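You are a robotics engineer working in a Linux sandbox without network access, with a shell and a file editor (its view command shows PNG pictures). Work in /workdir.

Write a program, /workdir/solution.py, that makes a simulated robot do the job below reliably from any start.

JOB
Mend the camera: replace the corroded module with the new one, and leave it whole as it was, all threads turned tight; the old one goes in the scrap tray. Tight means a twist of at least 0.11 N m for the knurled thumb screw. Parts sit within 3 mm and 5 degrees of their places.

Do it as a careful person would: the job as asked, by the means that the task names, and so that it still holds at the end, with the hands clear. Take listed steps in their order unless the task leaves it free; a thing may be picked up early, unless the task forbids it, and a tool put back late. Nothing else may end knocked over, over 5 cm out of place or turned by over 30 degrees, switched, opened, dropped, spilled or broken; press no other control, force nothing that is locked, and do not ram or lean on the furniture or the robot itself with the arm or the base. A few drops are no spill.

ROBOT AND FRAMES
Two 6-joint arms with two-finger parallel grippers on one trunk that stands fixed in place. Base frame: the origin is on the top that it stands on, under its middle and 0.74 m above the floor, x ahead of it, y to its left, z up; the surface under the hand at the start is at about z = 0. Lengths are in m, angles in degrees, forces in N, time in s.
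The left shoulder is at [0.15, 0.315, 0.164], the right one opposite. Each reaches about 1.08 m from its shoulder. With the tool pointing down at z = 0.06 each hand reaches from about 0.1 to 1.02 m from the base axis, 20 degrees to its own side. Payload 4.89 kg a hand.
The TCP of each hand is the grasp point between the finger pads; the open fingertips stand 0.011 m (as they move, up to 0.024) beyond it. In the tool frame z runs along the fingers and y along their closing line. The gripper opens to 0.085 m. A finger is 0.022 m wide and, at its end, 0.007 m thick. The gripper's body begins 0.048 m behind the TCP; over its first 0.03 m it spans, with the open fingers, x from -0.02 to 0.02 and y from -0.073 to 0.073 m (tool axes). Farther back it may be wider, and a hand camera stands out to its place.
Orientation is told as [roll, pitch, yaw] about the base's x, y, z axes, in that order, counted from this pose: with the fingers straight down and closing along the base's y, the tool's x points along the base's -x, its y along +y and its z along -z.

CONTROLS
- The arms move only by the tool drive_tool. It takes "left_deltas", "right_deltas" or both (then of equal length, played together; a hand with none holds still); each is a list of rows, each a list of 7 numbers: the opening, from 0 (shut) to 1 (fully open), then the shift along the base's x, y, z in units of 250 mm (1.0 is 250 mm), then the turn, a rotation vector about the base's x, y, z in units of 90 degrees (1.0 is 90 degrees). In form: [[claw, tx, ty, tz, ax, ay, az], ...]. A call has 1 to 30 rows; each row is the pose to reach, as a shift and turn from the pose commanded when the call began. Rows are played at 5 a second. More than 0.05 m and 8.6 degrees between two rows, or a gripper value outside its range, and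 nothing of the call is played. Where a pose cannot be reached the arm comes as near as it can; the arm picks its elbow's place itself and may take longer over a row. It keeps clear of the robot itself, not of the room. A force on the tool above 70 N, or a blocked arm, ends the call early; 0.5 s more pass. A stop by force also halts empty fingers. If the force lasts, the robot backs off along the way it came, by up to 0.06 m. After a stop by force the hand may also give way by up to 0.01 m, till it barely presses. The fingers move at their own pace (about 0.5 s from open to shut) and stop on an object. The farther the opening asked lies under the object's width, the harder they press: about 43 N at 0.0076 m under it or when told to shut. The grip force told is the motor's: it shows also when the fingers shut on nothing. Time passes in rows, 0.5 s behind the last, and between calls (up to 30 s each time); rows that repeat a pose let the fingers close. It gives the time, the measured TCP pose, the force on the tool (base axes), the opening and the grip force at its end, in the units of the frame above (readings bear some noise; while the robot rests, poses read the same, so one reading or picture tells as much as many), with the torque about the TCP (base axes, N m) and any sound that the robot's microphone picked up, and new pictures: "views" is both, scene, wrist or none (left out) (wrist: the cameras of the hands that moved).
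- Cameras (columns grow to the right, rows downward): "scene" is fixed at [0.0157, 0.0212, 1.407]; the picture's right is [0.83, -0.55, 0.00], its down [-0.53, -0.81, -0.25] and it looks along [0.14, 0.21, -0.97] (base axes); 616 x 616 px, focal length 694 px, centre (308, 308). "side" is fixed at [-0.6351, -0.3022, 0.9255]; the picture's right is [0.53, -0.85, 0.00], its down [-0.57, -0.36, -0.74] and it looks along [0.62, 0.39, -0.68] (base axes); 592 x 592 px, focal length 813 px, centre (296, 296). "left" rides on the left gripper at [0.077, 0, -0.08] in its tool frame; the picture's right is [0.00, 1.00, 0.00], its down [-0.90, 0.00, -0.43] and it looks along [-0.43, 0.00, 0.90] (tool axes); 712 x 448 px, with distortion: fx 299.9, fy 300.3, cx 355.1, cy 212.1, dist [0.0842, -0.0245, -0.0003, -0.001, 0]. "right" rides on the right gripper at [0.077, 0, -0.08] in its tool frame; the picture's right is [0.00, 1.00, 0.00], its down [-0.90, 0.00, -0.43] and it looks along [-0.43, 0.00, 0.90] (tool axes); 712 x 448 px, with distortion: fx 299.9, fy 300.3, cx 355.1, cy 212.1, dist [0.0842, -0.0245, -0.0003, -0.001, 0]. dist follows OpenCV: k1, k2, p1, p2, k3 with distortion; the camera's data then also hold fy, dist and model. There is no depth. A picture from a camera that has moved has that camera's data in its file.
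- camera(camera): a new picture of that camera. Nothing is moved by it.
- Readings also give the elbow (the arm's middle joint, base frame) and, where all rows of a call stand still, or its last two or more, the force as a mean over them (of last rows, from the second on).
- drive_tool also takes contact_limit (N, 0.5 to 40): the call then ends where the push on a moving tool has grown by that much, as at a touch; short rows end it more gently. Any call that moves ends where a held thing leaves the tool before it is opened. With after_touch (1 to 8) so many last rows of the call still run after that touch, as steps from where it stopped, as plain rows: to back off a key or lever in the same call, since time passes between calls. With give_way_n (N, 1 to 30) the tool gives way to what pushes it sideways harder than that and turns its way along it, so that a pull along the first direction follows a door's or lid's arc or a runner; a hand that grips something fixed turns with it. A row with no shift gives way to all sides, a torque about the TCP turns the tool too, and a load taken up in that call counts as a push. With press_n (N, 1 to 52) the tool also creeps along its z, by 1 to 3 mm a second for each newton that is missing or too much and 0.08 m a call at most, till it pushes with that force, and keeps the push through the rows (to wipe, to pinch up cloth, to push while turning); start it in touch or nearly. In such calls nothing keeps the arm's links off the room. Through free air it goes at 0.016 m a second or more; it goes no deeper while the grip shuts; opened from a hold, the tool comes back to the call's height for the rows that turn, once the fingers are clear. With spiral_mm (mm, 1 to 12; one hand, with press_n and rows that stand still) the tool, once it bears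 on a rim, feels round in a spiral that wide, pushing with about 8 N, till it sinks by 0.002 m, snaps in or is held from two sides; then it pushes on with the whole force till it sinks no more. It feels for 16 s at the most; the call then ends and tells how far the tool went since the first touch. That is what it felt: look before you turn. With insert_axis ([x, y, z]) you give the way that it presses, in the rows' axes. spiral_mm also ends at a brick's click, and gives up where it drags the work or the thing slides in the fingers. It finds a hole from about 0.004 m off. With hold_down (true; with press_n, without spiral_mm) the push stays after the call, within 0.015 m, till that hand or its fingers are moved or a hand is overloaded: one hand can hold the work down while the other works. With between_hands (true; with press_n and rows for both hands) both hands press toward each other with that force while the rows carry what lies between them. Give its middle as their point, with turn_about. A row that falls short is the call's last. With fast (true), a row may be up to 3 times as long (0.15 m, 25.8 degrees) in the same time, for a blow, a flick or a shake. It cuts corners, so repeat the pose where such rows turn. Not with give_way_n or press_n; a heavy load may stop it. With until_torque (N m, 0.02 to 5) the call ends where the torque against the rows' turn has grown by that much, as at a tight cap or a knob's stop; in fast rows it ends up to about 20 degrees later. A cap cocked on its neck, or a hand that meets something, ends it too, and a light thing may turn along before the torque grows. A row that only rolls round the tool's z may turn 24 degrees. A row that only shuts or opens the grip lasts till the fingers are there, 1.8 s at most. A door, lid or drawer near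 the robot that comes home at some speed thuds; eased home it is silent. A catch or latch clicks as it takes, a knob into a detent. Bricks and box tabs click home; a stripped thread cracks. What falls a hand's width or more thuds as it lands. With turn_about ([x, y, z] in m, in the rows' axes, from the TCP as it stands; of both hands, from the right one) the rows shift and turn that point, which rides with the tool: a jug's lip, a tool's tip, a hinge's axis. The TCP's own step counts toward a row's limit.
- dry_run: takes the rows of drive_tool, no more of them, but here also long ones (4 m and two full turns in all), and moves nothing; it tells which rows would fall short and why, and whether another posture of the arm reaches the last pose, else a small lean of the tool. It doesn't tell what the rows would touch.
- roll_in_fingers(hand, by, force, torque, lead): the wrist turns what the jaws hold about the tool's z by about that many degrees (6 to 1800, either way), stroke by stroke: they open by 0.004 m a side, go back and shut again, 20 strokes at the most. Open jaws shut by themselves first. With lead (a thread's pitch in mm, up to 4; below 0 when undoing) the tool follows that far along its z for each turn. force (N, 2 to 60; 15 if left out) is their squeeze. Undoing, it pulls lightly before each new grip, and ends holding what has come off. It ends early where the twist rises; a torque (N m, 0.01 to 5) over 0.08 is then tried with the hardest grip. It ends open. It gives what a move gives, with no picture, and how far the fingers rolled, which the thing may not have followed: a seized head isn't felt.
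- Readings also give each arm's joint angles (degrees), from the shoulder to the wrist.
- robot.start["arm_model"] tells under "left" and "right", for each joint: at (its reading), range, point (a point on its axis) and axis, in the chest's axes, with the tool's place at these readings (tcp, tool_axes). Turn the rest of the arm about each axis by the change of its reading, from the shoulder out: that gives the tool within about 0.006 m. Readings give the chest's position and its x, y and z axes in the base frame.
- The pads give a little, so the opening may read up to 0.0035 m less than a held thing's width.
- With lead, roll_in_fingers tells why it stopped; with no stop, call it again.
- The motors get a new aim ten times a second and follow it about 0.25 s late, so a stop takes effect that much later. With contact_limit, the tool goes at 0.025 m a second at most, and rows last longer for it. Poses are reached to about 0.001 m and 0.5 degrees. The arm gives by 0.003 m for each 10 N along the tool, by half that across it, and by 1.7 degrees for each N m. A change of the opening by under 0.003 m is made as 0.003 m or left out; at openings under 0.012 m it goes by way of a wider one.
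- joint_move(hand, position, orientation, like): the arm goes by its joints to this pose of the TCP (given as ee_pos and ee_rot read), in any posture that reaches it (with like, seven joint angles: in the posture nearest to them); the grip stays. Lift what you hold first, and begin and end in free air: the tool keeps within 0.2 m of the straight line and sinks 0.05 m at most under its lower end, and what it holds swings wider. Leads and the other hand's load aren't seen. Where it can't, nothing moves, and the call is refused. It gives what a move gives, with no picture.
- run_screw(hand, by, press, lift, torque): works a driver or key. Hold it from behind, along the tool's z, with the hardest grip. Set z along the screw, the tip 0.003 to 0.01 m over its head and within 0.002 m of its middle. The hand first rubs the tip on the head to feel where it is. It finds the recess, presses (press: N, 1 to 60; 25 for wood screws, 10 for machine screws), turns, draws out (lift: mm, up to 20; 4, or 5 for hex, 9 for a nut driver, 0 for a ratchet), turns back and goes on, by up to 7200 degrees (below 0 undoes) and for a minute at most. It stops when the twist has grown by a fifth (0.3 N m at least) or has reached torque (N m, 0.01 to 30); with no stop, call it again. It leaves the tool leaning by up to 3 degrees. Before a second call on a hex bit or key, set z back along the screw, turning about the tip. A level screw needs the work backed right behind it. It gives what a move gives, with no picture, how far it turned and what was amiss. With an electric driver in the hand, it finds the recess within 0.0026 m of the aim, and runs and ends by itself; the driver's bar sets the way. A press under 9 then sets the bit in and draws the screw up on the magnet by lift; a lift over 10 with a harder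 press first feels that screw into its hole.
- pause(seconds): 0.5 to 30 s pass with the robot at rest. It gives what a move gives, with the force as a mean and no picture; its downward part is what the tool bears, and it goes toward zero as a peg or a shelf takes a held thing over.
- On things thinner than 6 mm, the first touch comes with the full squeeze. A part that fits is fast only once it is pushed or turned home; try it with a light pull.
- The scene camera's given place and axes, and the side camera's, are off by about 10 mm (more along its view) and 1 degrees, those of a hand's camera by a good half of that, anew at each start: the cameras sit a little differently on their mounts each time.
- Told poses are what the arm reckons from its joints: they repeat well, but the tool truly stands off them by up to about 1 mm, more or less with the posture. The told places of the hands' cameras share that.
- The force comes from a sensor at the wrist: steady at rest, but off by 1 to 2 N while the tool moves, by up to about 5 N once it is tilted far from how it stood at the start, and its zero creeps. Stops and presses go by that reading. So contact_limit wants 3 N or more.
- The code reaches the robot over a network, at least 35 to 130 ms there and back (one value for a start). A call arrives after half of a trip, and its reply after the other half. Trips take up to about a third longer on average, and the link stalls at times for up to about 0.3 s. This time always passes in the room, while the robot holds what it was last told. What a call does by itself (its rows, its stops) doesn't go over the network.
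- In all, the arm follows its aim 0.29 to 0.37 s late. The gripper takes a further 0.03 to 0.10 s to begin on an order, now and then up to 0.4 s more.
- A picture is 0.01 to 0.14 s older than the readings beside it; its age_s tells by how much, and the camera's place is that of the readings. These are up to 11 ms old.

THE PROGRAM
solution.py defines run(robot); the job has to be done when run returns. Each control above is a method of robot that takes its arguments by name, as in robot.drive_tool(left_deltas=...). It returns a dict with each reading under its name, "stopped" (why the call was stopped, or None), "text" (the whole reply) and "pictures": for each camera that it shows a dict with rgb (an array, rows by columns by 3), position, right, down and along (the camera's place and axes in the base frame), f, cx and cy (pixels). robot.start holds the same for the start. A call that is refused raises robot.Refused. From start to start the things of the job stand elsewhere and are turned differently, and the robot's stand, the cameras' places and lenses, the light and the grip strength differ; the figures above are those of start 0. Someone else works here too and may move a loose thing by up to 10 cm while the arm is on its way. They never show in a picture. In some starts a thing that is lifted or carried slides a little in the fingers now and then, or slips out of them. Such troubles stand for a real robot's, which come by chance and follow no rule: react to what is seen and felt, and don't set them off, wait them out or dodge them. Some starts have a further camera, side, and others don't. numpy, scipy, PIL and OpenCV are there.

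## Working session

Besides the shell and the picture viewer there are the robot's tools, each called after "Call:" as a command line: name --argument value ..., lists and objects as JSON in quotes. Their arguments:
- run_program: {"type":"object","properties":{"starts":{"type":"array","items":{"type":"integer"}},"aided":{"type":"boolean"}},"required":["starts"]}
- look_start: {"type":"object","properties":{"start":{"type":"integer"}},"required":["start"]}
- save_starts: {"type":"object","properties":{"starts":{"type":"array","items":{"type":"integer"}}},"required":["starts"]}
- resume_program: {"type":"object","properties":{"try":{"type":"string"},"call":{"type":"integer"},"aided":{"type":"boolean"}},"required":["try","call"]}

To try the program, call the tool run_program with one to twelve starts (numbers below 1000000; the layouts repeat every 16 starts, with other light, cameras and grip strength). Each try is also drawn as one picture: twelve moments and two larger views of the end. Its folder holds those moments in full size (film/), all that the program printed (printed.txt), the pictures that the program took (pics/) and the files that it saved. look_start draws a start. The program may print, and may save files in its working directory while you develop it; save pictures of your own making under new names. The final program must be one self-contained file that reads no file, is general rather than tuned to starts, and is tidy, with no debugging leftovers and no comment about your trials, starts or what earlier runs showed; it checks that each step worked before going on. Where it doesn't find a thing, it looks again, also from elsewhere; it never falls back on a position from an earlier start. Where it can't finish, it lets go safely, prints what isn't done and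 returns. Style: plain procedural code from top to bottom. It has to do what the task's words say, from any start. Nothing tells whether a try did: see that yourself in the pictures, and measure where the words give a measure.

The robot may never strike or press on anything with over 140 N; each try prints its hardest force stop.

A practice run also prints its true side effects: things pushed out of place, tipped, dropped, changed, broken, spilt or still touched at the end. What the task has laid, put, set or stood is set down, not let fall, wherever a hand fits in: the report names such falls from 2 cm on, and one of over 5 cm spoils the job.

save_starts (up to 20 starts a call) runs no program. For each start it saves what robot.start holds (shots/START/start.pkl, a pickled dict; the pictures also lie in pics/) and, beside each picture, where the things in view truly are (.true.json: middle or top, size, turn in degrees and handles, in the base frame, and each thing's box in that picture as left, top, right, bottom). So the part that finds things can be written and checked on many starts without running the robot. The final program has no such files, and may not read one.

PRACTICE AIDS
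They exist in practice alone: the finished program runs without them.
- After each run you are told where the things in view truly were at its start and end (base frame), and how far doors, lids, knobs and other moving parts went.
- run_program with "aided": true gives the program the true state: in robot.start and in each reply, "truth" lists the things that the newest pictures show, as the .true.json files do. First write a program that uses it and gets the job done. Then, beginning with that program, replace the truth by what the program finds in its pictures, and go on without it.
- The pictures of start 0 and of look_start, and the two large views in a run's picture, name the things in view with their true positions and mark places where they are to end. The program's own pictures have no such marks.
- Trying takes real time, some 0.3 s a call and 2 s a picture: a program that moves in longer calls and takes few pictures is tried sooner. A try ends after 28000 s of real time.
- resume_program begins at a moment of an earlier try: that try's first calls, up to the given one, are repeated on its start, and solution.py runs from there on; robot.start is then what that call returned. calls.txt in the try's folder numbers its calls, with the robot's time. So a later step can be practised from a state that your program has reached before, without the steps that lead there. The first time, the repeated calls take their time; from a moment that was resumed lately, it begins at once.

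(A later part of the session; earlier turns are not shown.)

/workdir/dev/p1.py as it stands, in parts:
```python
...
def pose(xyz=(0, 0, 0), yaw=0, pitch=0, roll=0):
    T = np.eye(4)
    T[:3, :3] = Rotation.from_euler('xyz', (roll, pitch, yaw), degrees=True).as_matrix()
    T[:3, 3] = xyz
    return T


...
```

Call:
run_program --starts '[1,5]' --aided true

```text
start 1: the program ran to its end; ended at 664 s after 281 calls; force stops 2, the hardest at 94 N; side effects: dc module is still touched; picture: runs/016_start1/film.png
truly, at the start (base frame, m): infrared lamp ring middle [0.225, -0.27, 0.053], turned -45.0 degrees; lens shroud middle [0.225, -0.27, 0.046], turned -45.0 degrees; dome cover middle [0.225, -0.27, 0.062], turned -45.0 degrees; new module middle [0.35, -0.369, 0.015], turned 146.0 degrees; knurled thumb screw middle [0.181, -0.226, 0.043], turned -45.0 degrees; knurled thumb screw middle [0.269, -0.314, 0.043], turned -45.0 degrees; corroded module middle [0.225, -0.27, 0.045], turned -45.0 degrees; scrap top [0.53, -0.409, 0.004], turned -83.0 degrees; leaflet middle [0.457, -0.058, 0.133], turned -44.0 degrees
truly, at the end (base frame, m): infrared lamp ring middle [-0.04, -0.164, 0.005], turned -45.0 degrees; lens shroud middle [0.341, -0.164, 0.018], turned -45.0 degrees; dome cover middle [0.16, -0.064, 0.028], turned 15.0 degrees; new module middle [0.415, -0.281, 0.018], turned -33.0 degrees; knurled thumb screw middle [0.1, -0.08, 0.015], turned 158.0 degrees; knurled thumb screw middle [0.22, -0.048, 0.015], turned 153.0 degrees; corroded module middle [0.528, -0.408, 0.025], turned -75.0 degrees; scrap top [0.53, -0.409, 0.004], turned -83.0 degrees; scrap tray middle [0.53, -0.409, 0.013], turned -83.0 degrees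; leaflet middle [0.457, -0.058, 0.133], turned -44.0 degrees
w 0.0299 
   c269 593 r feel_down>shift_by>straight 8 [0.2323, -0.2794, 0.0678] [-0.1, -50.0, 135.1] F [1.0, 1.6, 0.5] Tz 0.2 w 0.0299 stopped in row 3 (right hand): the force on the tool changed by as much as was asked; the commanded pose now lies on the row's line, as far along as the tool got
   c270 610 r attempt>bring>put_in_seat 3 [0.2433, -0.2875, 0.0529] [0.2, -58.5, 136.8] F [1.5, 1.9, 9.2] Tz 0.23 w 0.0299 the right tool went since the first touch: [0.0109, -0.0083, -0.0147]
   c271 613 r bring>put_in_seat>straight 7 [0.2434, -0.2877, 0.0624] [-0.1, -58.1, 137.0] F [1.1, 1.3, -1.4] Tz 0.21 w 0.0299 
   c272 627 r attempt>bring>put_in_seat 3 [0.2439, -0.2881, 0.05] [0.1, -67.7, 136.5] F [0.9, 2.2, 1.6] Tz 0.27 w 0.0299 the right tool went since the first touch: [0.0005, -0.0004, -0.003] | stopped in row 3 (right hand): it sank and bears again, or is held from two sides; the commanded pose is now the measured one
   c273 629 r bring>put_in_seat>straight 7 [0.244, -0.2882, 0.0618] [0.2, -67.7, 136.5] F [1.3, 1.4, -1.5] Tz 0.24 w 0.0299 
   c274 648 r attempt>bring>put_in_seat 3 [0.2458, -0.2874, 0.0503] [0.0, -67.9, 140.3] F [-1.9, 3.7, 18.4] Tz 0.09 w 0.0299 the right tool went since the first touch: [0.002, 0.0006, 0.0004]
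   c275 650 r bring>put_in_seat>straight 7 [0.2457, -0.2878, 0.0595] [-0.2, -67.5, 140.6] F [1.0, 1.4, -1.2] Tz 0.21 w 0.0299 
Mishap: the new module does not go into its seat
   c276 652 r recover>shift_by>straight 4 [0.2456, -0.2876, 0.1125] [-0.2, -67.6, 140.6] F [1.3, 1.3, -1.4] Tz 0.27 w 0.0299 
   c277 653 r attempt>recover>go 4 [0.3021, -0.2697, 0.1647] [-0.2, -67.6, 140.6] F [1.1, 1.2, -1.1] Tz 0.24 w 0.0299 
   c278 658 r attempt>recover>go 18 [0.4574, -0.2612, 0.1662] [-0.2, 40.0, 145.8] F [-1.0, 0.4, -0.6] Tz 0.05 w 0.0299 
   c279 659 r attempt>recover>go 4 [0.4089, -0.2769, 0.1091] [-0.1, 40.0, 145.8] F [-1.0, 0.4, 0.3] Tz 0.04 w 0.0299 
   c280 663 r recover>set_down>straight 12 [0.409, -0.2765, 0.0432] [-0.2, 40.0, 145.8] F [-1.6, 0.2, 1.3] Tz 0.08 w 0.0299 
   c281 664 r feel_down>shift_by>straight 13 [0.409, -0.2765, 0.0432] [-0.2, 40.1, 145.8] F [-0.7, 0.3, 1.7] Tz 0.04 w 0.0299 stopped in row 3 (right hand): the force on the tool changed by as much as was asked; the commanded pose now lies on the row's line, as far along as the tool got
Stopped: something is in the way under the new module. Not done: fit the new module; fit the ring; fit the shroud; fit the cover; tighten a thumb screw; tighten a thumb screw.

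start 5: the program ran to its end; ended at 751 s after 298 calls; force stops 1, the hardest at 86 N; side effects: none; picture: runs/016_start5/film.png
truly, at the start (base frame, m): infrared lamp ring middle [0.26, -0.305, 0.053], turned -45.0 degrees; lens shroud middle [0.26, -0.305, 0.046], turned -45.0 degrees; dome cover middle [0.26, -0.305, 0.062], turned -45.0 degrees; new module middle [0.151, -0.5, 0.015], turned -62.0 degrees; knurled thumb screw middle [0.216, -0.262, 0.043], turned -45.0 degrees; knurled thumb screw middle [0.304, -0.349, 0.043], turned -45.0 degrees; corroded module middle [0.26, -0.305, 0.045], turned -45.0 degrees; scrap top [0.506, -0.405, 0.004], turned -111.0 degrees; leaflet middle [0.468, -0.042, 0.133], turned -44.0 degrees; scrap tray middle [0.506, -0.405, 0.013], turned -111.0 degrees
truly, at the end (base frame, m): infrared lamp ring middle [0.427, -0.276, 0.005], turned -90.0 degrees; lens shroud middle [0.386, -0.196, 0.018], turned 0.0 degrees; dome cover middle [0.266, -0.153, 0.034], turned -1.0 degrees; new module middle [0.313, -0.527, 0.015], turned -62.0 degrees; knurled thumb screw middle [0.205, -0.154, 0.016], turned 135.0 degrees; knurled thumb screw middle [0.328, -0.156, 0.015], turned 142.0 degrees; corroded module middle [0.508, -0.407, 0.025], turned -45.0 degrees; scrap top [0.506, -0.405, 0.004], turned -111.0 degrees; scrap tray middle [0.506, -0.405, 0.013], turned -111.0 degrees
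 -62.0 tilt 90
  PLAN ('new module', 'seat') right lean 45 w 0.03 seat board xy [-0. -0. 45.] 0.0s
   c287 731 r attempt>bring>go 17 [0.3391, -0.5786, 0.0788] [-0.1, 44.7, -62.0] F [-0.5, 0.5, 0.0] Tz -0.05 w 0.0413 
  c288 pic v035 right ['attempt', 'bring']
  FIT new module like 0.80 [ 316.2 -532.3   24.3] z([ 0.436 -0.9   -0.002]) y115.9 moved [ 4.4 -3.7  0. ] [ 0.   0.  -2.4] err [ 3.2 -5.3  9.3] truth [0.313, -0.527, 0.015] yaw -62.0 tilt 90
   c289 735 r look_again>look_at>go 17 [0.3163, -0.5321, 0.1936] [0.0, 0.2, -15.1] F [0.9, -0.8, -0.4] Tz -0.04 w 0.0853 
  c290 pic v036 right ['look_again', 'look_at']
  FIT new module like 0.85 [ 312.  -528.6   24.3] z([ 0.468 -0.884 -0.002]) y117.9 moved [-4.1  3.6  0. ] [-0. -0.  2.] err [-1.  -1.6  9.3] truth [0.313, -0.527, 0.015] yaw -62.0 tilt 90
  PLAN ('new module', 'seat') right lean 45 w 0.03 seat board xy [-0. -0. 45.] 0.0s
   c291 739 r attempt>bring>go 17 [0.339, -0.5794, 0.0792] [0.6, 45.0, -61.8] F [0.0, 0.8, -0.3] Tz 0.0 w 0.0408 
  c292 pic v037 right ['attempt', 'bring']
  FIT new module like 0.79 [ 315.3 -533.3   24.3] z([ 0.518 -0.855 -0.002]) y121.2 moved [ 3.2 -4.7  0. ] [ 0.  -0.   3.3] err [ 2.3 -6.3  9.3] truth [0.313, -0.527, 0.015] yaw -62.0 tilt 90
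   c293 744 r look_again>look_at>go 17 [0.3154, -0.5329, 0.1937] [-0.1, 0.1, -15.0] F [0.9, -0.6, -0.4] Tz -0.01 w 0.0853 
  c294 pic v038 right ['look_again', 'look_at']
  FIT new module like 0.86 [ 311.8 -528.7   24.3] z([ 0.47  -0.883 -0.002]) y118.0 moved [-3.5  4.6  0. ] [-0.   0.  -3.2] err [-1.2 -1.7  9.3] truth [0.313, -0.527, 0.015] yaw -62.0 tilt 90
  PLAN ('new module', 'seat') right lean 45 w 0.03 seat board xy [-0. -0. 45.] 0.0s
   c295 748 r attempt>bring>go 17 [0.3382, -0.5794, 0.0789] [-0.2, 44.8, -61.7] F [-0.1, 0.8, -0.4] Tz -0.01 w 0.0413 
  c296 pic v039 right ['attempt', 'bring']
  FIT new module like 0.80 [ 316.2 -532.6   24.3] z([ 0.44  -0.898 -0.002]) y116.1 moved [ 4.4 -3.9  0. ] [ 0.  0. -2.] err [ 3.2 -5.6  9.3] truth [0.313, -0.527, 0.015] yaw -62.0 tilt 90
Mishap: the new module could not be taken
   c297 750 r attempt>recover>set_fingers 3 [0.3382, -0.5794, 0.0789] [-0.2, 44.8, -62.2] F [-0.1, 0.7, -0.1] Tz -0.01 w 0.0492 
   c298 751 r recover>shift_by>straight 4 [0.3378, -0.5793, 0.1256] [-0.2, 44.8, -62.2] F [-0.2, 0.5, -1.5] Tz -0.03 w 0.0492 
Stopped: the new module could not be taken. Not done: fit the new module; fit the ring; fit the shroud; fit the cover; tighten a thumb screw; tighten a thumb screw.
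```

```bash
cd /workdir && cat > dev/log.sh <<'EOF'
#!/bin/bash
# log.sh RUN FROMSTEP TOSTEP : compact log between steps
awk -v a="$2" -v b="$3" '/STEP/{s=$2} (s+0>=a && s+0<b)' /workdir/runs/$1/printed.txt | sed -E 's/stopped in row ([0-9]+) \((left|right) hand\): the force on the tool changed.*/TOUCH r\1/; s/; the commanded pose.*//; s/attempt>//; s/shift_by>straight/shift/; s/, /,/g; s/the (left|right) tool went since the first touch/went/; s/ \((left|right) hand\)//' | cut -c1-${4:-210}
EOF
chmod +x dev/log.sh; grep -h -E "FELT|Mishap|STEP" runs/016_start5/printed.txt | cut -c1-120; dev/log.sh 016_start5 5 9 | grep -v ">go "
```

```text
  STEP 1 call 22
  STEP 2 call 24
  STEP 3 call 26
  FELT [ 260.1 -305.3    0. ] z([0. 0. 1.]) y-45.0
  STEP 4 call 71
  FELT [ 260.2 -305.4    0. ] z([0. 0. 1.]) y-45.0
  STEP 5 call 100
  STEP 6 call 116
  STEP 7 call 132
  STEP 8 call 148
  STEP 9 call 166
Mishap: the new module does not go into its seat
Mishap: the new module does not go into its seat
Mishap: the new module does not go into its seat
Mishap: the new module could not be taken
  STEP 5 call 100
Done: undo a thumb screw
  PLAN ('cover','table') right lean 0 w 0.058 table board xy [-102.  110.    0.] 0.2s
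   c102 261 r pick>settle>straight 3 [0.26,-0.3052,0.087] [0.2,0.2,150.0] F [0.5,0.0,0.5] Tz 0.0 w 0.0748 
   c103 262 r pick>settle>straight 2 [0.2609,-0.3053,0.086] [-0.3,0.1,149.9] F [0.4,-0.1,0.6] Tz -0.01 w 0.0748 
   c104 263 r pick>settle>straight 2 [0.2601,-0.3052,0.0869] [0.2,-0.1,150.0] F [0.6,0.0,0.0] Tz -0.01 w 0.0748 
   c105 266 r pick>shift 9 [0.2603,-0.3057,0.0649] [0.2,-0.1,150.0] F [0.7,-0.2,0.7] Tz 0.01 w 0.0748 
   c106 268 r bring>pick>set_fingers 3 [0.2602,-0.3056,0.0651] [0.2,-0.1,150.0] F [0.7,0.2,0.7] Tz 0.0 w 0.056 
   c107 270 r pick>shift 8 [0.2598,-0.3058,0.0787] [0.2,-0.1,150.0] F [0.5,-0.1,-2.2] Tz 0.0 w 0.056 
   c108 271 r bring>pick>straight 3 [0.2596,-0.3058,0.1126] [0.2,-0.2,150.0] F [0.3,-0.3,-1.9] Tz -0.01 w 0.056 
  c110 pic v010 right ['bring','check_hold']
  FIT cover like 0.86 [ 270.3 -154.1   74.6] z([-0.18   0.088  0.98 ]) y-2.5 moved [ 4.3  1.5 -7.1] [ -4.7 -10.5  -2.8] err [-0.6  4.3 -7.4] truth [0.266,-0.156,0.109] yaw 0.0 tilt 0
   c111 278 r bring>set_down>straight 12 [0.2668,-0.1552,0.047] [0.3,-0.1,-165.2] F [0.5,0.1,-0.9] Tz -0.01 w 0.056 
   c112 279 r feel_down>shift 13 [0.2664,-0.1555,0.043] [0.3,-0.1,-165.2] F [0.2,0.1,-1.1] Tz 0.0 w 0.056 TOUCH r5
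   c113 280 r set_down>release>set_fingers 3 [0.2665,-0.1555,0.043] [0.3,-0.1,-165.2] F [0.3,0.0,0.4] Tz 0.0 w 0.0643 
   c114 282 r set_down>release>straight 5 [0.2663,-0.1556,0.1027] [0.3,-0.1,-165.2] F [0.5,-0.4,-0.1] Tz -0.02 w 0.0643 
   c115 284 r set_down>release>set_fingers 3 [0.2663,-0.1556,0.1026] [0.3,-0.1,-165.2] F [0.8,-0.5,-0.2] Tz -0.01 w 0.0853 
  c116 pic v011 right ['attempt','bring']
  FIT cover like 0.93 [ 268.1 -157.4    9.4] z([0.04  0.133 0.99 ]) y-0.9 moved [ 1.8 -1.8 -2.5] [-7.6  2.3 -0.6] err [ 3.2 -0.8  2.6] truth [0.266,-0.153,0.034] yaw -1.0 tilt 9
  STEP 6 call 116
Done: take off the cover
  PLAN ('shroud','table') right lean 0 w 0.05 table board xy [ 12. 167.   0.] 0.2s
   c118 290 r pick>settle>straight 3 [0.2588,-0.3063,0.0826] [-0.1,0.0,135.1] F [0.7,-0.2,0.8] Tz 0.0 w 0.0664 
   c119 291 r pick>settle>straight 2 [0.2615,-0.3047,0.0824] [-0.1,0.0,135.1] F [0.3,-0.3,0.2] Tz 0.01 w 0.0664 
   c120 292 r pick>settle>straight 2 [0.26,-0.3054,0.0814] [-0.1,0.0,135.1] F [0.8,-0.2,0.3] Tz -0.01 w 0.0664 
   c121 295 r pick>shift 9 [0.2598,-0.3054,0.0597] [-0.1,0.0,135.1] F [-0.1,-0.1,0.4] Tz -0.01 w 0.0664 
   c122 297 r bring>pick>set_fingers 3 [0.2598,-0.3053,0.0599] [0.2,0.3,135.1] F [0.7,-0.1,0.5] Tz 0.0 w 0.05 
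   c123 299 r pick>shift 8 [0.2599,-0.3051,0.0737] [0.3,0.3,135.1] F [0.3,0.3,-0.7] Tz -0.01 w 0.05 
   c124 300 r bring>pick>straight 4 [0.2598,-0.3053,0.1141] [0.3,0.3,135.1] F [0.3,-0.5,-0.7] Tz -0.02 w 0.05 
  c126 pic v012 right ['bring','check_hold']
  FIT shroud like 0.87 [ 386.  -195.8   82.1] z([-0.019 -0.01   1.   ]) y0.1 moved [-0.1 -0.6  0.8] [ 0.3 -1.5 -0. ] err [-0.4  0.   0.1] truth [0.386,-0.196,0.1] yaw 0.0 tilt 0
   c127 307 r bring>set_down>straight 12 [0.386,-0.1961,0.0478] [0.0,-0.1,-179.9] F [0.5,0.1,0.5] Tz 0.0 w 0.05 
   c128 310 r feel_down>shift 13 [0.3859,-0.1961,0.0322] [0.0,-0.1,-179.9] F [-0.1,-0.1,1.4] Tz 0.02 w 0.05 TOUCH r11
   c129 311 r set_down>release>set_fingers 3 [0.3859,-0.1961,0.0321] [0.0,-0.1,-179.9] F [0.1,0.2,0.7] Tz 0.01 w 0.0588 
   c130 313 r set_down>release>straight 5 [0.3859,-0.196,0.0915] [0.0,-0.1,-179.9] F [0.3,-0.1,-0.8] Tz 0.0 w 0.0588 
   c131 314 r set_down>release>set_fingers 3 [0.3859,-0.1959,0.0914] [0.0,-0.1,-179.9] F [0.3,-0.4,-0.6] Tz -0.01 w 0.0853 
  c132 pic v013 right ['attempt','bring']
  FIT shroud like 0.68 [ 384.5 -196.    -2.5] z([ 0.102 -0.045  0.994]) y0.1 moved [-1.5  0.1 -2.8] [2.4 5.4 0. ] err [ 0.4 -0.8 -2.6] truth [0.386,-0.196,0.018] yaw 0.0 tilt 0
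  STEP 7 call 132
Done: take off the shroud
  PLAN ('ring','table') right lean 0 w 0.038 table board xy [ 96. 138.   0.] 0.2s
   c134 318 r pick>settle>straight 3 [0.2602,-0.305,0.0955] [-0.3,-0.1,165.2] F [0.3,0.6,0.6] Tz -0.01 w 0.0492 
   c135 320 r pick>settle>straight 2 [0.2597,-0.3058,0.0945] [0.3,-0.1,164.7] F [0.5,0.2,0.7] Tz -0.02 w 0.0492 
   c136 321 r pick>settle>straight 2 [0.2602,-0.3049,0.0945] [-0.3,-0.1,165.2] F [0.4,-0.5,1.0] Tz -0.02 w 0.0492 
   c137 323 r pick>shift 9 [0.2607,-0.3049,0.0733] [-0.2,-0.2,165.2] F [0.1,0.2,0.6] Tz 0.0 w 0.0492 
   c138 325 r bring>pick>set_fingers 3 [0.2607,-0.3049,0.0734] [-0.2,-0.1,165.2] F [0.3,0.0,0.3] Tz 0.0 w 0.038 
   c139 328 r pick>shift 8 [0.2606,-0.3049,0.0873] [-0.2,-0.1,165.2] F [0.4,-0.2,-0.4] Tz -0.01 w 0.038 
   c140 329 r bring>pick>straight 3 [0.2603,-0.3047,0.1068] [-0.2,-0.2,165.2] F [0.3,-0.2,0.0] Tz -0.02 w 0.038 
  c142 pic v014 right ['bring','check_hold']
  FIT ring like 0.98 [ 427.1 -276.4   83. ] z([-0.007 -0.013  1.   ]) y-89.9 moved [0.4 0.2 1.4] [ 1.1 -0.2  0. ] err [0.1 0.5 1. ] truth [0.427,-0.277,0.087] yaw -90.0 tilt 0
   c143 335 r bring>set_down>straight 12 [0.4261,-0.2765,0.0415] [-0.2,0.3,120.3] F [0.6,-0.7,0.0] Tz -0.01 w 0.038 
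   c144 338 r feel_down>shift 13 [0.4266,-0.2764,0.0253] [-0.3,0.3,120.3] F [0.6,-0.2,0.8] Tz -0.01 w 0.038 TOUCH r11
   c145 340 r set_down>release>set_fingers 3 [0.4266,-0.2764,0.0253] [-0.3,0.3,120.3] F [0.4,-0.2,0.3] Tz -0.01 w 0.0467 
   c146 341 r set_down>release>straight 5 [0.4257,-0.2765,0.0856] [-0.1,0.0,120.3] F [0.8,0.3,-0.6] Tz -0.01 w 0.0467 
   c147 343 r set_down>release>set_fingers 3 [0.4258,-0.2764,0.0856] [-0.1,0.0,120.3] F [0.4,-0.2,-0.7] Tz -0.01 w 0.0853 
  c148 pic v015 right ['attempt','bring']
  FIT ring like 0.99 [ 427.  -276.4    1. ] z([0.032 0.005 0.999]) y-89.9 moved [ 0.3 -0.2  1.1] [ 0.   2.1 -0. ] err [ 0.1 -0.4  1. ] truth [0.427,-0.276,0.005] yaw -90.0 tilt 0
  STEP 8 call 148
Done: take off the ring
  c150 pic v016 right ['look_again','look_at']
  FIT tray like 0.96 [ 507.2 -405.7    0. ] z([0. 0. 1.]) y69.1 moved [-0.7  0.   0. ] [0. 0. 0.] err [ 1.2 -0.7 -0. ] truth None yaw -111.0 tilt None
  PLAN ('old module','tray') right lean 0 w 0.03 tray board xy [246. 104.  25.] 0.2s
   c152 350 r pick>settle>straight 3 [0.2593,-0.305,0.0826] [0.1,0.0,134.7] F [0.0,-0.3,0.8] Tz 0.01 w 0.0413 
   c153 351 r pick>settle>straight 2 [0.26,-0.3052,0.0826] [0.1,0.0,135.2] F [0.3,-0.1,0.5] Tz -0.01 w 0.0413 
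   c154 352 r pick>settle>straight 2 [0.2612,-0.3055,0.0832] [0.1,0.0,135.2] F [0.1,0.2,0.4] Tz -0.01 w 0.0413 
   c155 355 r pick>shift 9 [0.2606,-0.3054,0.061] [0.1,0.0,135.2] F [0.7,0.0,0.9] Tz -0.01 w 0.0413 
   c156 356 r bring>pick>set_fingers 3 [0.261,-0.3055,0.0611] [0.1,0.0,135.2] F [0.6,-0.5,0.8] Tz 0.0 w 0.03 
   c157 360 r pick>shift 14 [0.2609,-0.3055,0.0871] [0.1,0.0,135.2] F [0.4,-0.2,-0.5] Tz 0.0 w 0.03 heard: pop
   c158 361 r bring>pick>straight 3 [0.2607,-0.3053,0.1191] [0.1,0.0,135.2] F [0.5,-0.7,-0.6] Tz -0.02 w 0.03 
  c160 pic v017 right ['bring','check_hold']
  FIT old module like 0.93 [ 506.8 -405.4  101.8] z([-0.009  0.035  0.999]) y-45.6 moved [-0.4  0.7 -1.1] [-1.9 -0.3 -0.5] err [-1.2  1.6 -1.2] truth [0.508,-0.407,0.103] yaw -45.0 tilt 1
   c161 367 r bring>set_down>straight 12 [0.5074,-0.4069,0.0571] [0.0,0.2,134.8] F [0.5,-0.5,0.1] Tz -0.01 w 0.03 
   c162 370 r feel_down>shift 13 [0.5083,-0.407,0.0408] [0.0,0.2,134.8] F [0.7,-0.6,0.9] Tz 0.0 w 0.03 TOUCH r11
   c163 372 r set_down>release>set_fingers 3 [0.5083,-0.407,0.0408] [0.0,0.2,134.8] F [0.5,-0.6,0.6] Tz 0.0 w 0.0388 
   c164 373 r set_down>release>straight 4 [0.5076,-0.4068,0.1016] [-0.1,0.2,134.8] F [0.4,-0.4,-0.1] Tz -0.03 w 0.0388 
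   c165 375 r set_down>release>set_fingers 3 [0.5076,-0.4068,0.1015] [-0.1,0.2,134.8] F [0.1,-0.2,0.0] Tz -0.03 w 0.0448 
  c166 pic v018 right ['attempt','bring']
  FIT old module like 0.73 [ 506.3 -405.7   21.2] z([ 0.034 -0.026  0.999]) y-45.3 moved [-1.6  0.9 -3.5] [ 1.6  2.1 -0.1] err [-1.7  1.3 -3.8] truth [0.508,-0.407,0.025] yaw -45.0 tilt 0
```

```bash
cd /workdir && dev/log.sh 016_start5 9 10 260 | grep -v -E ">go |settle" | head -42
```

```text
  STEP 9 call 166
Done: scrap the old module
  c168 pic v019 right ['look_again','look_at']
  FIT new module like 0.83 [ 152.3 -501.3   15. ] z([ 0.472 -0.882  0.   ]) y-61.8 moved [-0.   0.4  0. ] [-0.  -0.   1.6] err [ 1.3 -1.3  0. ] truth [0.151,-0.5,0.015] yaw -62.0 tilt 90
  PLAN ('new module','seat') right lean 40 w 0.03 seat board xy [-0. -0. 45.] 0.1s
  c171 pic v020 right ['attempt','bring']
  FIT new module like 0.84 [ 152.7 -502.5   15. ] z([ 0.471 -0.882  0.   ]) y-61.9 moved [ 0.4 -1.1  0. ] [ 0.  -0.  -0.1] err [ 1.7 -2.5  0. ] truth [0.151,-0.5,0.015] yaw -62.0 tilt 90
   c175 390 r pick>shift 9 [0.1589,-0.5155,0.0259] [-0.2,49.8,-62.5] F [-0.2,0.8,-0.2] Tz -0.01 w 0.0416 
   c176 392 r bring>pick>set_fingers 3 [0.159,-0.5156,0.026] [-0.2,49.8,-62.5] F [0.0,0.5,-0.2] Tz -0.01 w 0.03 
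   c177 394 r pick>shift 8 [0.159,-0.5154,0.0399] [-0.2,49.8,-62.5] F [-0.5,0.9,-1.4] Tz -0.06 w 0.03 
   c178 396 r bring>pick>straight 5 [0.159,-0.5151,0.1081] [-0.2,49.8,-62.5] F [-0.4,0.8,-1.3] Tz -0.05 w 0.03 
  c181 pic v021 right ['bring','check_hold']
  FIT new module like 0.58 [ 263.6 -307.9  101.6] z([-0.026  0.004  1.   ]) y133.1 moved [ 2.8 -2.2 -1.2] [-0.5 -1.3 -1.7] err [ 2.6 -1.9  1.6] truth [0.261,-0.306,0.1] yaw -45.0 tilt 1
   c185 415 r put_in_seat>shift 13 [0.2681,-0.3128,0.0702] [0.3,-40.2,135.2] F [1.4,1.9,0.4] Tz 0.02 w 0.03 
   c189 420 r feel_down>shift 8 [0.2678,-0.3133,0.0673] [-0.3,-40.4,135.1] F [1.0,0.8,-1.8] Tz 0.08 w 0.03 TOUCH r3
   c190 434 r bring>put_in_seat 3 [0.2704,-0.3155,0.0503] [0.0,-49.8,135.0] F [0.7,0.3,1.3] Tz 0.08 w 0.03 went: [0.0024,-0.0021,-0.0171] | heard: snap | stopped in row 3: it sank and bears again,or is held from two sides
   c191 436 r bring>put_in_seat>straight 7 [0.27,-0.3149,0.0616] [0.0,-49.8,134.9] F [0.8,0.9,-1.1] Tz 0.09 w 0.03 heard: pop
   c192 448 r bring>put_in_seat 3 [0.2717,-0.3164,0.0496] [0.3,-55.4,135.9] F [0.2,1.3,0.6] Tz 0.09 w 0.03 went: [0.0017,-0.0012,-0.006] | heard: snap | stopped in row 3: it sank and bears again,or is held from two sides
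   c193 450 r bring>put_in_seat>straight 8 [0.272,-0.3161,0.0615] [0.3,-55.3,135.8] F [0.2,0.9,-1.4] Tz 0.05 w 0.03 heard: pop
   c194 462 r bring>put_in_seat 3 [0.2728,-0.3174,0.0483] [0.3,-61.5,135.4] F [0.4,1.1,1.4] Tz 0.1 w 0.03 went: [0.0011,-0.0013,-0.0057] | stopped in row 3: it sank and bears again,or is held from two sides
   c195 465 r bring>put_in_seat>straight 8 [0.2726,-0.3172,0.0601] [0.3,-61.5,135.4] F [0.8,1.2,-1.8] Tz 0.14 w 0.03 
Mishap: the new module does not go into its seat
   c196 466 r recover>shift 4 [0.2727,-0.3173,0.1129] [0.4,-61.6,135.4] F [0.0,1.2,-1.7] Tz 0.08 w 0.03 
   c199 478 r recover>set_down>straight 12 [0.3133,-0.5293,0.0415] [0.3,50.0,-61.6] F [-0.2,0.9,-0.4] Tz 0.0 w 0.03 
   c200 480 r feel_down>shift 13 [0.3131,-0.5292,0.0286] [0.3,50.0,-61.7] F [-0.1,0.8,0.2] Tz 0.01 w 0.03 TOUCH r10
   c201 482 r set_down>release>set_fingers 3 [0.3131,-0.5292,0.0285] [0.3,50.0,-61.7] F [-0.1,0.7,-0.4] Tz 0.0 w 0.0388 
   c202 483 r set_down>release>straight 4 [0.3344,-0.57,0.0669] [0.3,50.0,-61.7] F [-0.3,1.1,-0.8] Tz -0.02 w 0.0388 
   c203 485 r set_down>release>set_fingers 3 [0.3344,-0.57,0.0668] [0.3,50.0,-61.7] F [-0.1,0.9,-0.8] Tz -0.01 w 0.0448 
  c205 pic v022 right ['look_again','look_at']
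  FIT new module like 0.88 [ 309.  -521.    17.7] z([ 0.47  -0.883 -0.   ]) y28.2 moved [ 2.8 -4.7  0. ] [ 0.  0. -0.] err [ 1.  -1.   2.7] truth [0.308,-0.52,0.015] yaw -62.0 tilt 90
  PLAN ('new module','seat') right lean 45 w 0.03 seat board xy [-0. -0. 45.] 0.0s
  c207 pic v023 right ['attempt','bring']
  FIT new module like 0.85 [ 310.5 -523.3   17.7] z([ 0.476 -0.879 -0.   ]) y28.6 moved [ 1.5 -2.2  0. ] [-0.  -0.   0.4] err [ 2.5 -3.3  2.7] truth [0.308,-0.52,0.015] yaw -62.0 tilt 90
   c211 500 r pick>shift 9 [0.3166,-0.5366,0.03] [0.4,44.9,-61.1] F [0.3,0.4,-0.3] Tz 0.02 w 0.0416 
   c212 502 r bring>pick>set_fingers 3 [0.3166,-0.5368,0.0301] [0.3,44.9,-61.1] F [0.1,0.5,0.6] Tz 0.03 w 0.03 
   c213 504 r pick>shift 8 [0.3168,-0.5367,0.0437] [0.4,44.9,-61.1] F [-0.1,0.5,-0.9] Tz -0.03 w 0.03 
   c214 506 r bring>pick>straight 5 [0.3163,-0.5362,0.1089] [0.4,45.0,-61.1] F [-0.4,0.2,-1.5] Tz -0.08 w 0.03 
  c217 pic v024 right ['bring','check_hold']
  FIT new module like 0.00 [ 259.6 -308.8  100.8] z([0.004 0.025 1.   ]) y136.4 moved [-1.1 -3.3 -2.2] [-1.3  0.1  1.4] err [ 0.6 -4.8  1.8] truth [0.259,-0.304,0.099] yaw -45.0 tilt 1
   c221 520 r put_in_seat>shift 13 [0.2687,-0.3144,0.0714] [0.3,-45.0,134.8] F [1.0,1.1,0.2] Tz 0.13 w 0.03 
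   c225 524 r feel_down>shift 8 [0.2695,-0.3139,0.0697] [-0.3,-45.2,135.2] F [0.4,0.4,-0.3] Tz 0.01 w 0.03 TOUCH r3
   c226 538 r bring>put_in_seat 3 [0.2745,-0.3188,0.05] [0.0,-54.1,136.3] F [1.1,1.1,0.7] Tz 0.09 w 0.03 went: [0.0047,-0.005,-0.0197] | stopped in row 3: it sank and bears again,or is held from two sides
```

```bash
cd /workdir && dev/log.sh 016_start1 9 10 260 | grep -v -E ">go |settle" | head -50
```

```text
  STEP 9 call 187
Done: scrap the old module
  c189 pic v022 right ['look_again','look_at']
  FIT new module like 0.88 [ 347.2 -368.8   15. ] z([-0.826  0.564  0.   ]) y145.6 moved [-0.9  0.4  0. ] [ 0.  -0.  -0.9] err [-2.8  0.2 -0. ] truth [0.35,-0.369,0.015] yaw 146.0 tilt 90
  PLAN ('new module','seat') right lean 180 w 0.013 table board xy [148. 128.  15.] 1.5s
  c192 pic v023 right ['attempt','bring']
  FIT new module like 0.86 [ 348.5 -368.9   15. ] z([-0.836  0.549  0.   ]) y146.7 moved [ 1.3 -0.1  0. ] [-0.   0.   1.1] err [-1.5  0.1 -0. ] truth [0.35,-0.369,0.015] yaw 146.0 tilt 90
   c196 434 r pick>shift 9 [0.3362,-0.3612,0.0361] [0.2,0.3,-33.1] F [0.0,0.4,0.2] Tz 0.02 w 0.0237 
   c197 436 r bring>pick>set_fingers 3 [0.3362,-0.3612,0.0361] [0.3,0.3,-33.1] F [0.0,0.8,0.3] Tz 0.04 w 0.0135 
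   c198 438 r pick>shift 8 [0.3358,-0.3612,0.0502] [0.2,0.3,-33.1] F [-0.2,0.6,-0.9] Tz 0.0 w 0.0135 
   c199 440 r bring>pick>straight 5 [0.336,-0.3611,0.118] [0.2,0.3,-33.1] F [0.0,0.5,-0.8] Tz -0.01 w 0.0135 
  c201 pic v024 right ['bring','check_hold']
  FIT new module like 0.51 [ 420.1 -286.2   96.8] z([-0.466  0.879  0.096]) y94.2 moved [ 0.4 -2.6 -0.2] [6.1 0.1 2.3] err [-0.9 -1.2 -0.2] truth [0.421,-0.285,0.097] yaw 76.0 tilt 91
   c202 446 r bring>set_down>straight 12 [0.4136,-0.2703,0.0523] [-0.3,0.0,-64.4] F [0.0,0.3,-0.4] Tz 0.02 w 0.0135 
   c203 449 r feel_down>shift 13 [0.4135,-0.2705,0.0362] [-0.3,0.0,-64.4] F [0.0,0.6,0.6] Tz 0.03 w 0.0135 TOUCH r11
   c204 450 r set_down>release>set_fingers 3 [0.4136,-0.2705,0.0362] [-0.3,0.0,-64.4] F [-0.1,0.5,0.2] Tz 0.04 w 0.0213 
   c205 452 r set_down>release>straight 5 [0.4136,-0.2706,0.096] [-0.1,-0.1,-64.4] F [-0.2,0.6,-0.7] Tz 0.0 w 0.0213 
   c206 454 r set_down>release>set_fingers 3 [0.4137,-0.2705,0.0959] [-0.2,-0.1,-64.4] F [-0.1,0.6,-0.8] Tz 0.0 w 0.0452 
  c207 pic v025 right ['attempt','bring']
  FIT new module like 0.88 [ 421.9 -290.2    8.6] z([-0.47   0.878 -0.088]) y-14.8 moved [ 2.2 -6.4 -6.6] [-1.9 -7.3  2.8] err [ 0.9 -5.2 -6.4] truth [0.421,-0.285,0.015] yaw 116.0 tilt 90
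  c209 pic v026 right ['look_again','look_at']
  FIT new module like 0.86 [ 418.8 -285.5   15.2] z([-0.435  0.901  0.   ]) y-154.2 moved [-1.  -1.7  0. ] [ 0.  -0.   0.2] err [-2.2 -0.5  0.2] truth [0.421,-0.285,0.015] yaw 116.0 tilt 90
  PLAN ('new module','seat') right lean 55 w 0.03 seat board xy [ 0. -0. 45.] 0.1s
  c212 pic v027 right ['attempt','bring']
  FIT new module like 0.88 [ 419.2 -283.9   15.2] z([-0.436  0.9    0.   ]) y-154.2 moved [0.4 1.5 0. ] [ 0.  -0.   0.1] err [-1.8  1.1  0.2] truth [0.421,-0.285,0.015] yaw 116.0 tilt 90
   c216 474 r pick>shift 9 [0.414,-0.2731,0.0282] [0.4,35.0,116.0] F [-0.9,0.7,0.6] Tz 0.07 w 0.0411 
   c217 476 r bring>pick>set_fingers 3 [0.4139,-0.273,0.0283] [0.3,35.1,116.0] F [-0.8,0.7,0.6] Tz 0.06 w 0.0299 
   c218 478 r pick>shift 8 [0.4138,-0.2731,0.0421] [0.3,35.1,116.0] F [-0.8,0.7,-0.7] Tz 0.06 w 0.0299 
   c219 480 r bring>pick>straight 5 [0.4137,-0.273,0.1102] [0.2,35.1,116.0] F [-0.9,0.3,-0.7] Tz 0.07 w 0.0299 
  c223 pic v028 right ['bring','check_hold']
  FIT new module like 0.00 [ 227.  -274.4  102.4] z([ 0.009 -0.01   1.   ]) y133.0 moved [ 2.7 -3.8 -0. ] [ 0.5  0.4 -1.9] err [ 2.  -3.4  2.4] truth [0.225,-0.271,0.1] yaw -45.0 tilt 0
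   c227 495 r put_in_seat>shift 13 [0.2344,-0.2792,0.0677] [-0.3,-54.7,135.7] F [1.2,1.1,-0.7] Tz 0.19 w 0.0299 
   c231 500 r feel_down>shift 8 [0.234,-0.2793,0.0648] [-0.1,-55.1,135.0] F [1.3,1.2,-2.3] Tz 0.19 w 0.0299 TOUCH r4
   c232 512 r bring>put_in_seat 3 [0.2357,-0.2806,0.0487] [0.1,-64.6,136.1] F [1.2,1.6,-1.3] Tz 0.31 w 0.0299 went: [0.0015,-0.0015,-0.016] | heard: snap | stopped in row 3: it sank and bears again,or is held from two sides
   c233 514 r bring>put_in_seat>straight 8 [0.2355,-0.2802,0.0612] [0.1,-64.6,136.1] F [1.2,1.1,-1.6] Tz 0.24 w 0.0299 heard: pop
   c234 522 r bring>put_in_seat 3 [0.236,-0.2812,0.049] [-2.3,-66.5,138.5] F [-4.2,6.4,-17.9] Tz 0.29 w 0.0299 went: [0.0005,-0.0009,-0.0052] | heard: snap | stopped in row 3: the force on the tool passed its limit at 94 N (the readings are from after the stop
   c235 525 r bring>put_in_seat>straight 7 [0.2359,-0.2813,0.0612] [-2.6,-67.6,138.7] F [1.2,1.7,-1.6] Tz 0.28 w 0.0299 heard: pop
   c236 532 r bring>put_in_seat 3 [0.2366,-0.282,0.051] [-4.0,-67.9,140.3] F [1.9,0.0,-4.8] Tz 0.29 w 0.0299 went: [0.0006,-0.0008,-0.0022] | stopped in row 3: the force on the tool passed its limit at 81 N (the readings are from after the stop)
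   c237 534 r bring>put_in_seat>straight 8 [0.2357,-0.2813,0.0636] [-4.0,-68.3,140.2] F [1.0,1.4,-1.6] Tz 0.24 w 0.0299 
Mishap: the new module does not go into its seat
   c238 536 r recover>shift 4 [0.2358,-0.2815,0.1121] [-4.0,-68.3,140.2] F [1.3,1.6,-1.5] Tz 0.29 w 0.0299 
   c242 549 r recover>set_down>straight 13 [0.4101,-0.277,0.044] [0.2,34.8,146.0] F [-1.2,0.8,0.4] Tz 0.03 w 0.0299 
   c243 551 r feel_down>shift 13 [0.4104,-0.2768,0.03] [0.2,34.8,146.0] F [-1.0,0.3,1.3] Tz 0.07 w 0.0299 TOUCH r10
   c244 553 r set_down>release>set_fingers 3 [0.4105,-0.2768,0.03] [0.2,34.8,146.0] F [-0.8,0.3,0.6] Tz 0.05 w 0.0387 
   c245 554 r set_down>release>straight 5 [0.382,-0.2578,0.0793] [0.2,34.8,146.0] F [-0.9,0.4,-0.1] Tz 0.03 w 0.0387 
   c246 556 r set_down>release>set_fingers 3 [0.382,-0.2578,0.0793] [0.2,34.8,146.0] F [-0.8,0.2,0.2] Tz 0.03 w 0.0447 
  c248 pic v029 right ['look_again','look_at']
  FIT new module like 0.88 [ 414.4 -281.2   16.8] z([-0.83   0.557  0.003]) y-174.5 moved [-6.   2.5  0. ] [ 0.  -0.   0.2] err [-2.6 -0.2  1.8] truth [0.417,-0.281,0.015] yaw 146.0 tilt 90
  PLAN ('new module','seat') right lean 50 w 0.03 seat board xy [ 0. -0. 45.] 0.1s
  c250 pic v030 right ['attempt','bring']
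```

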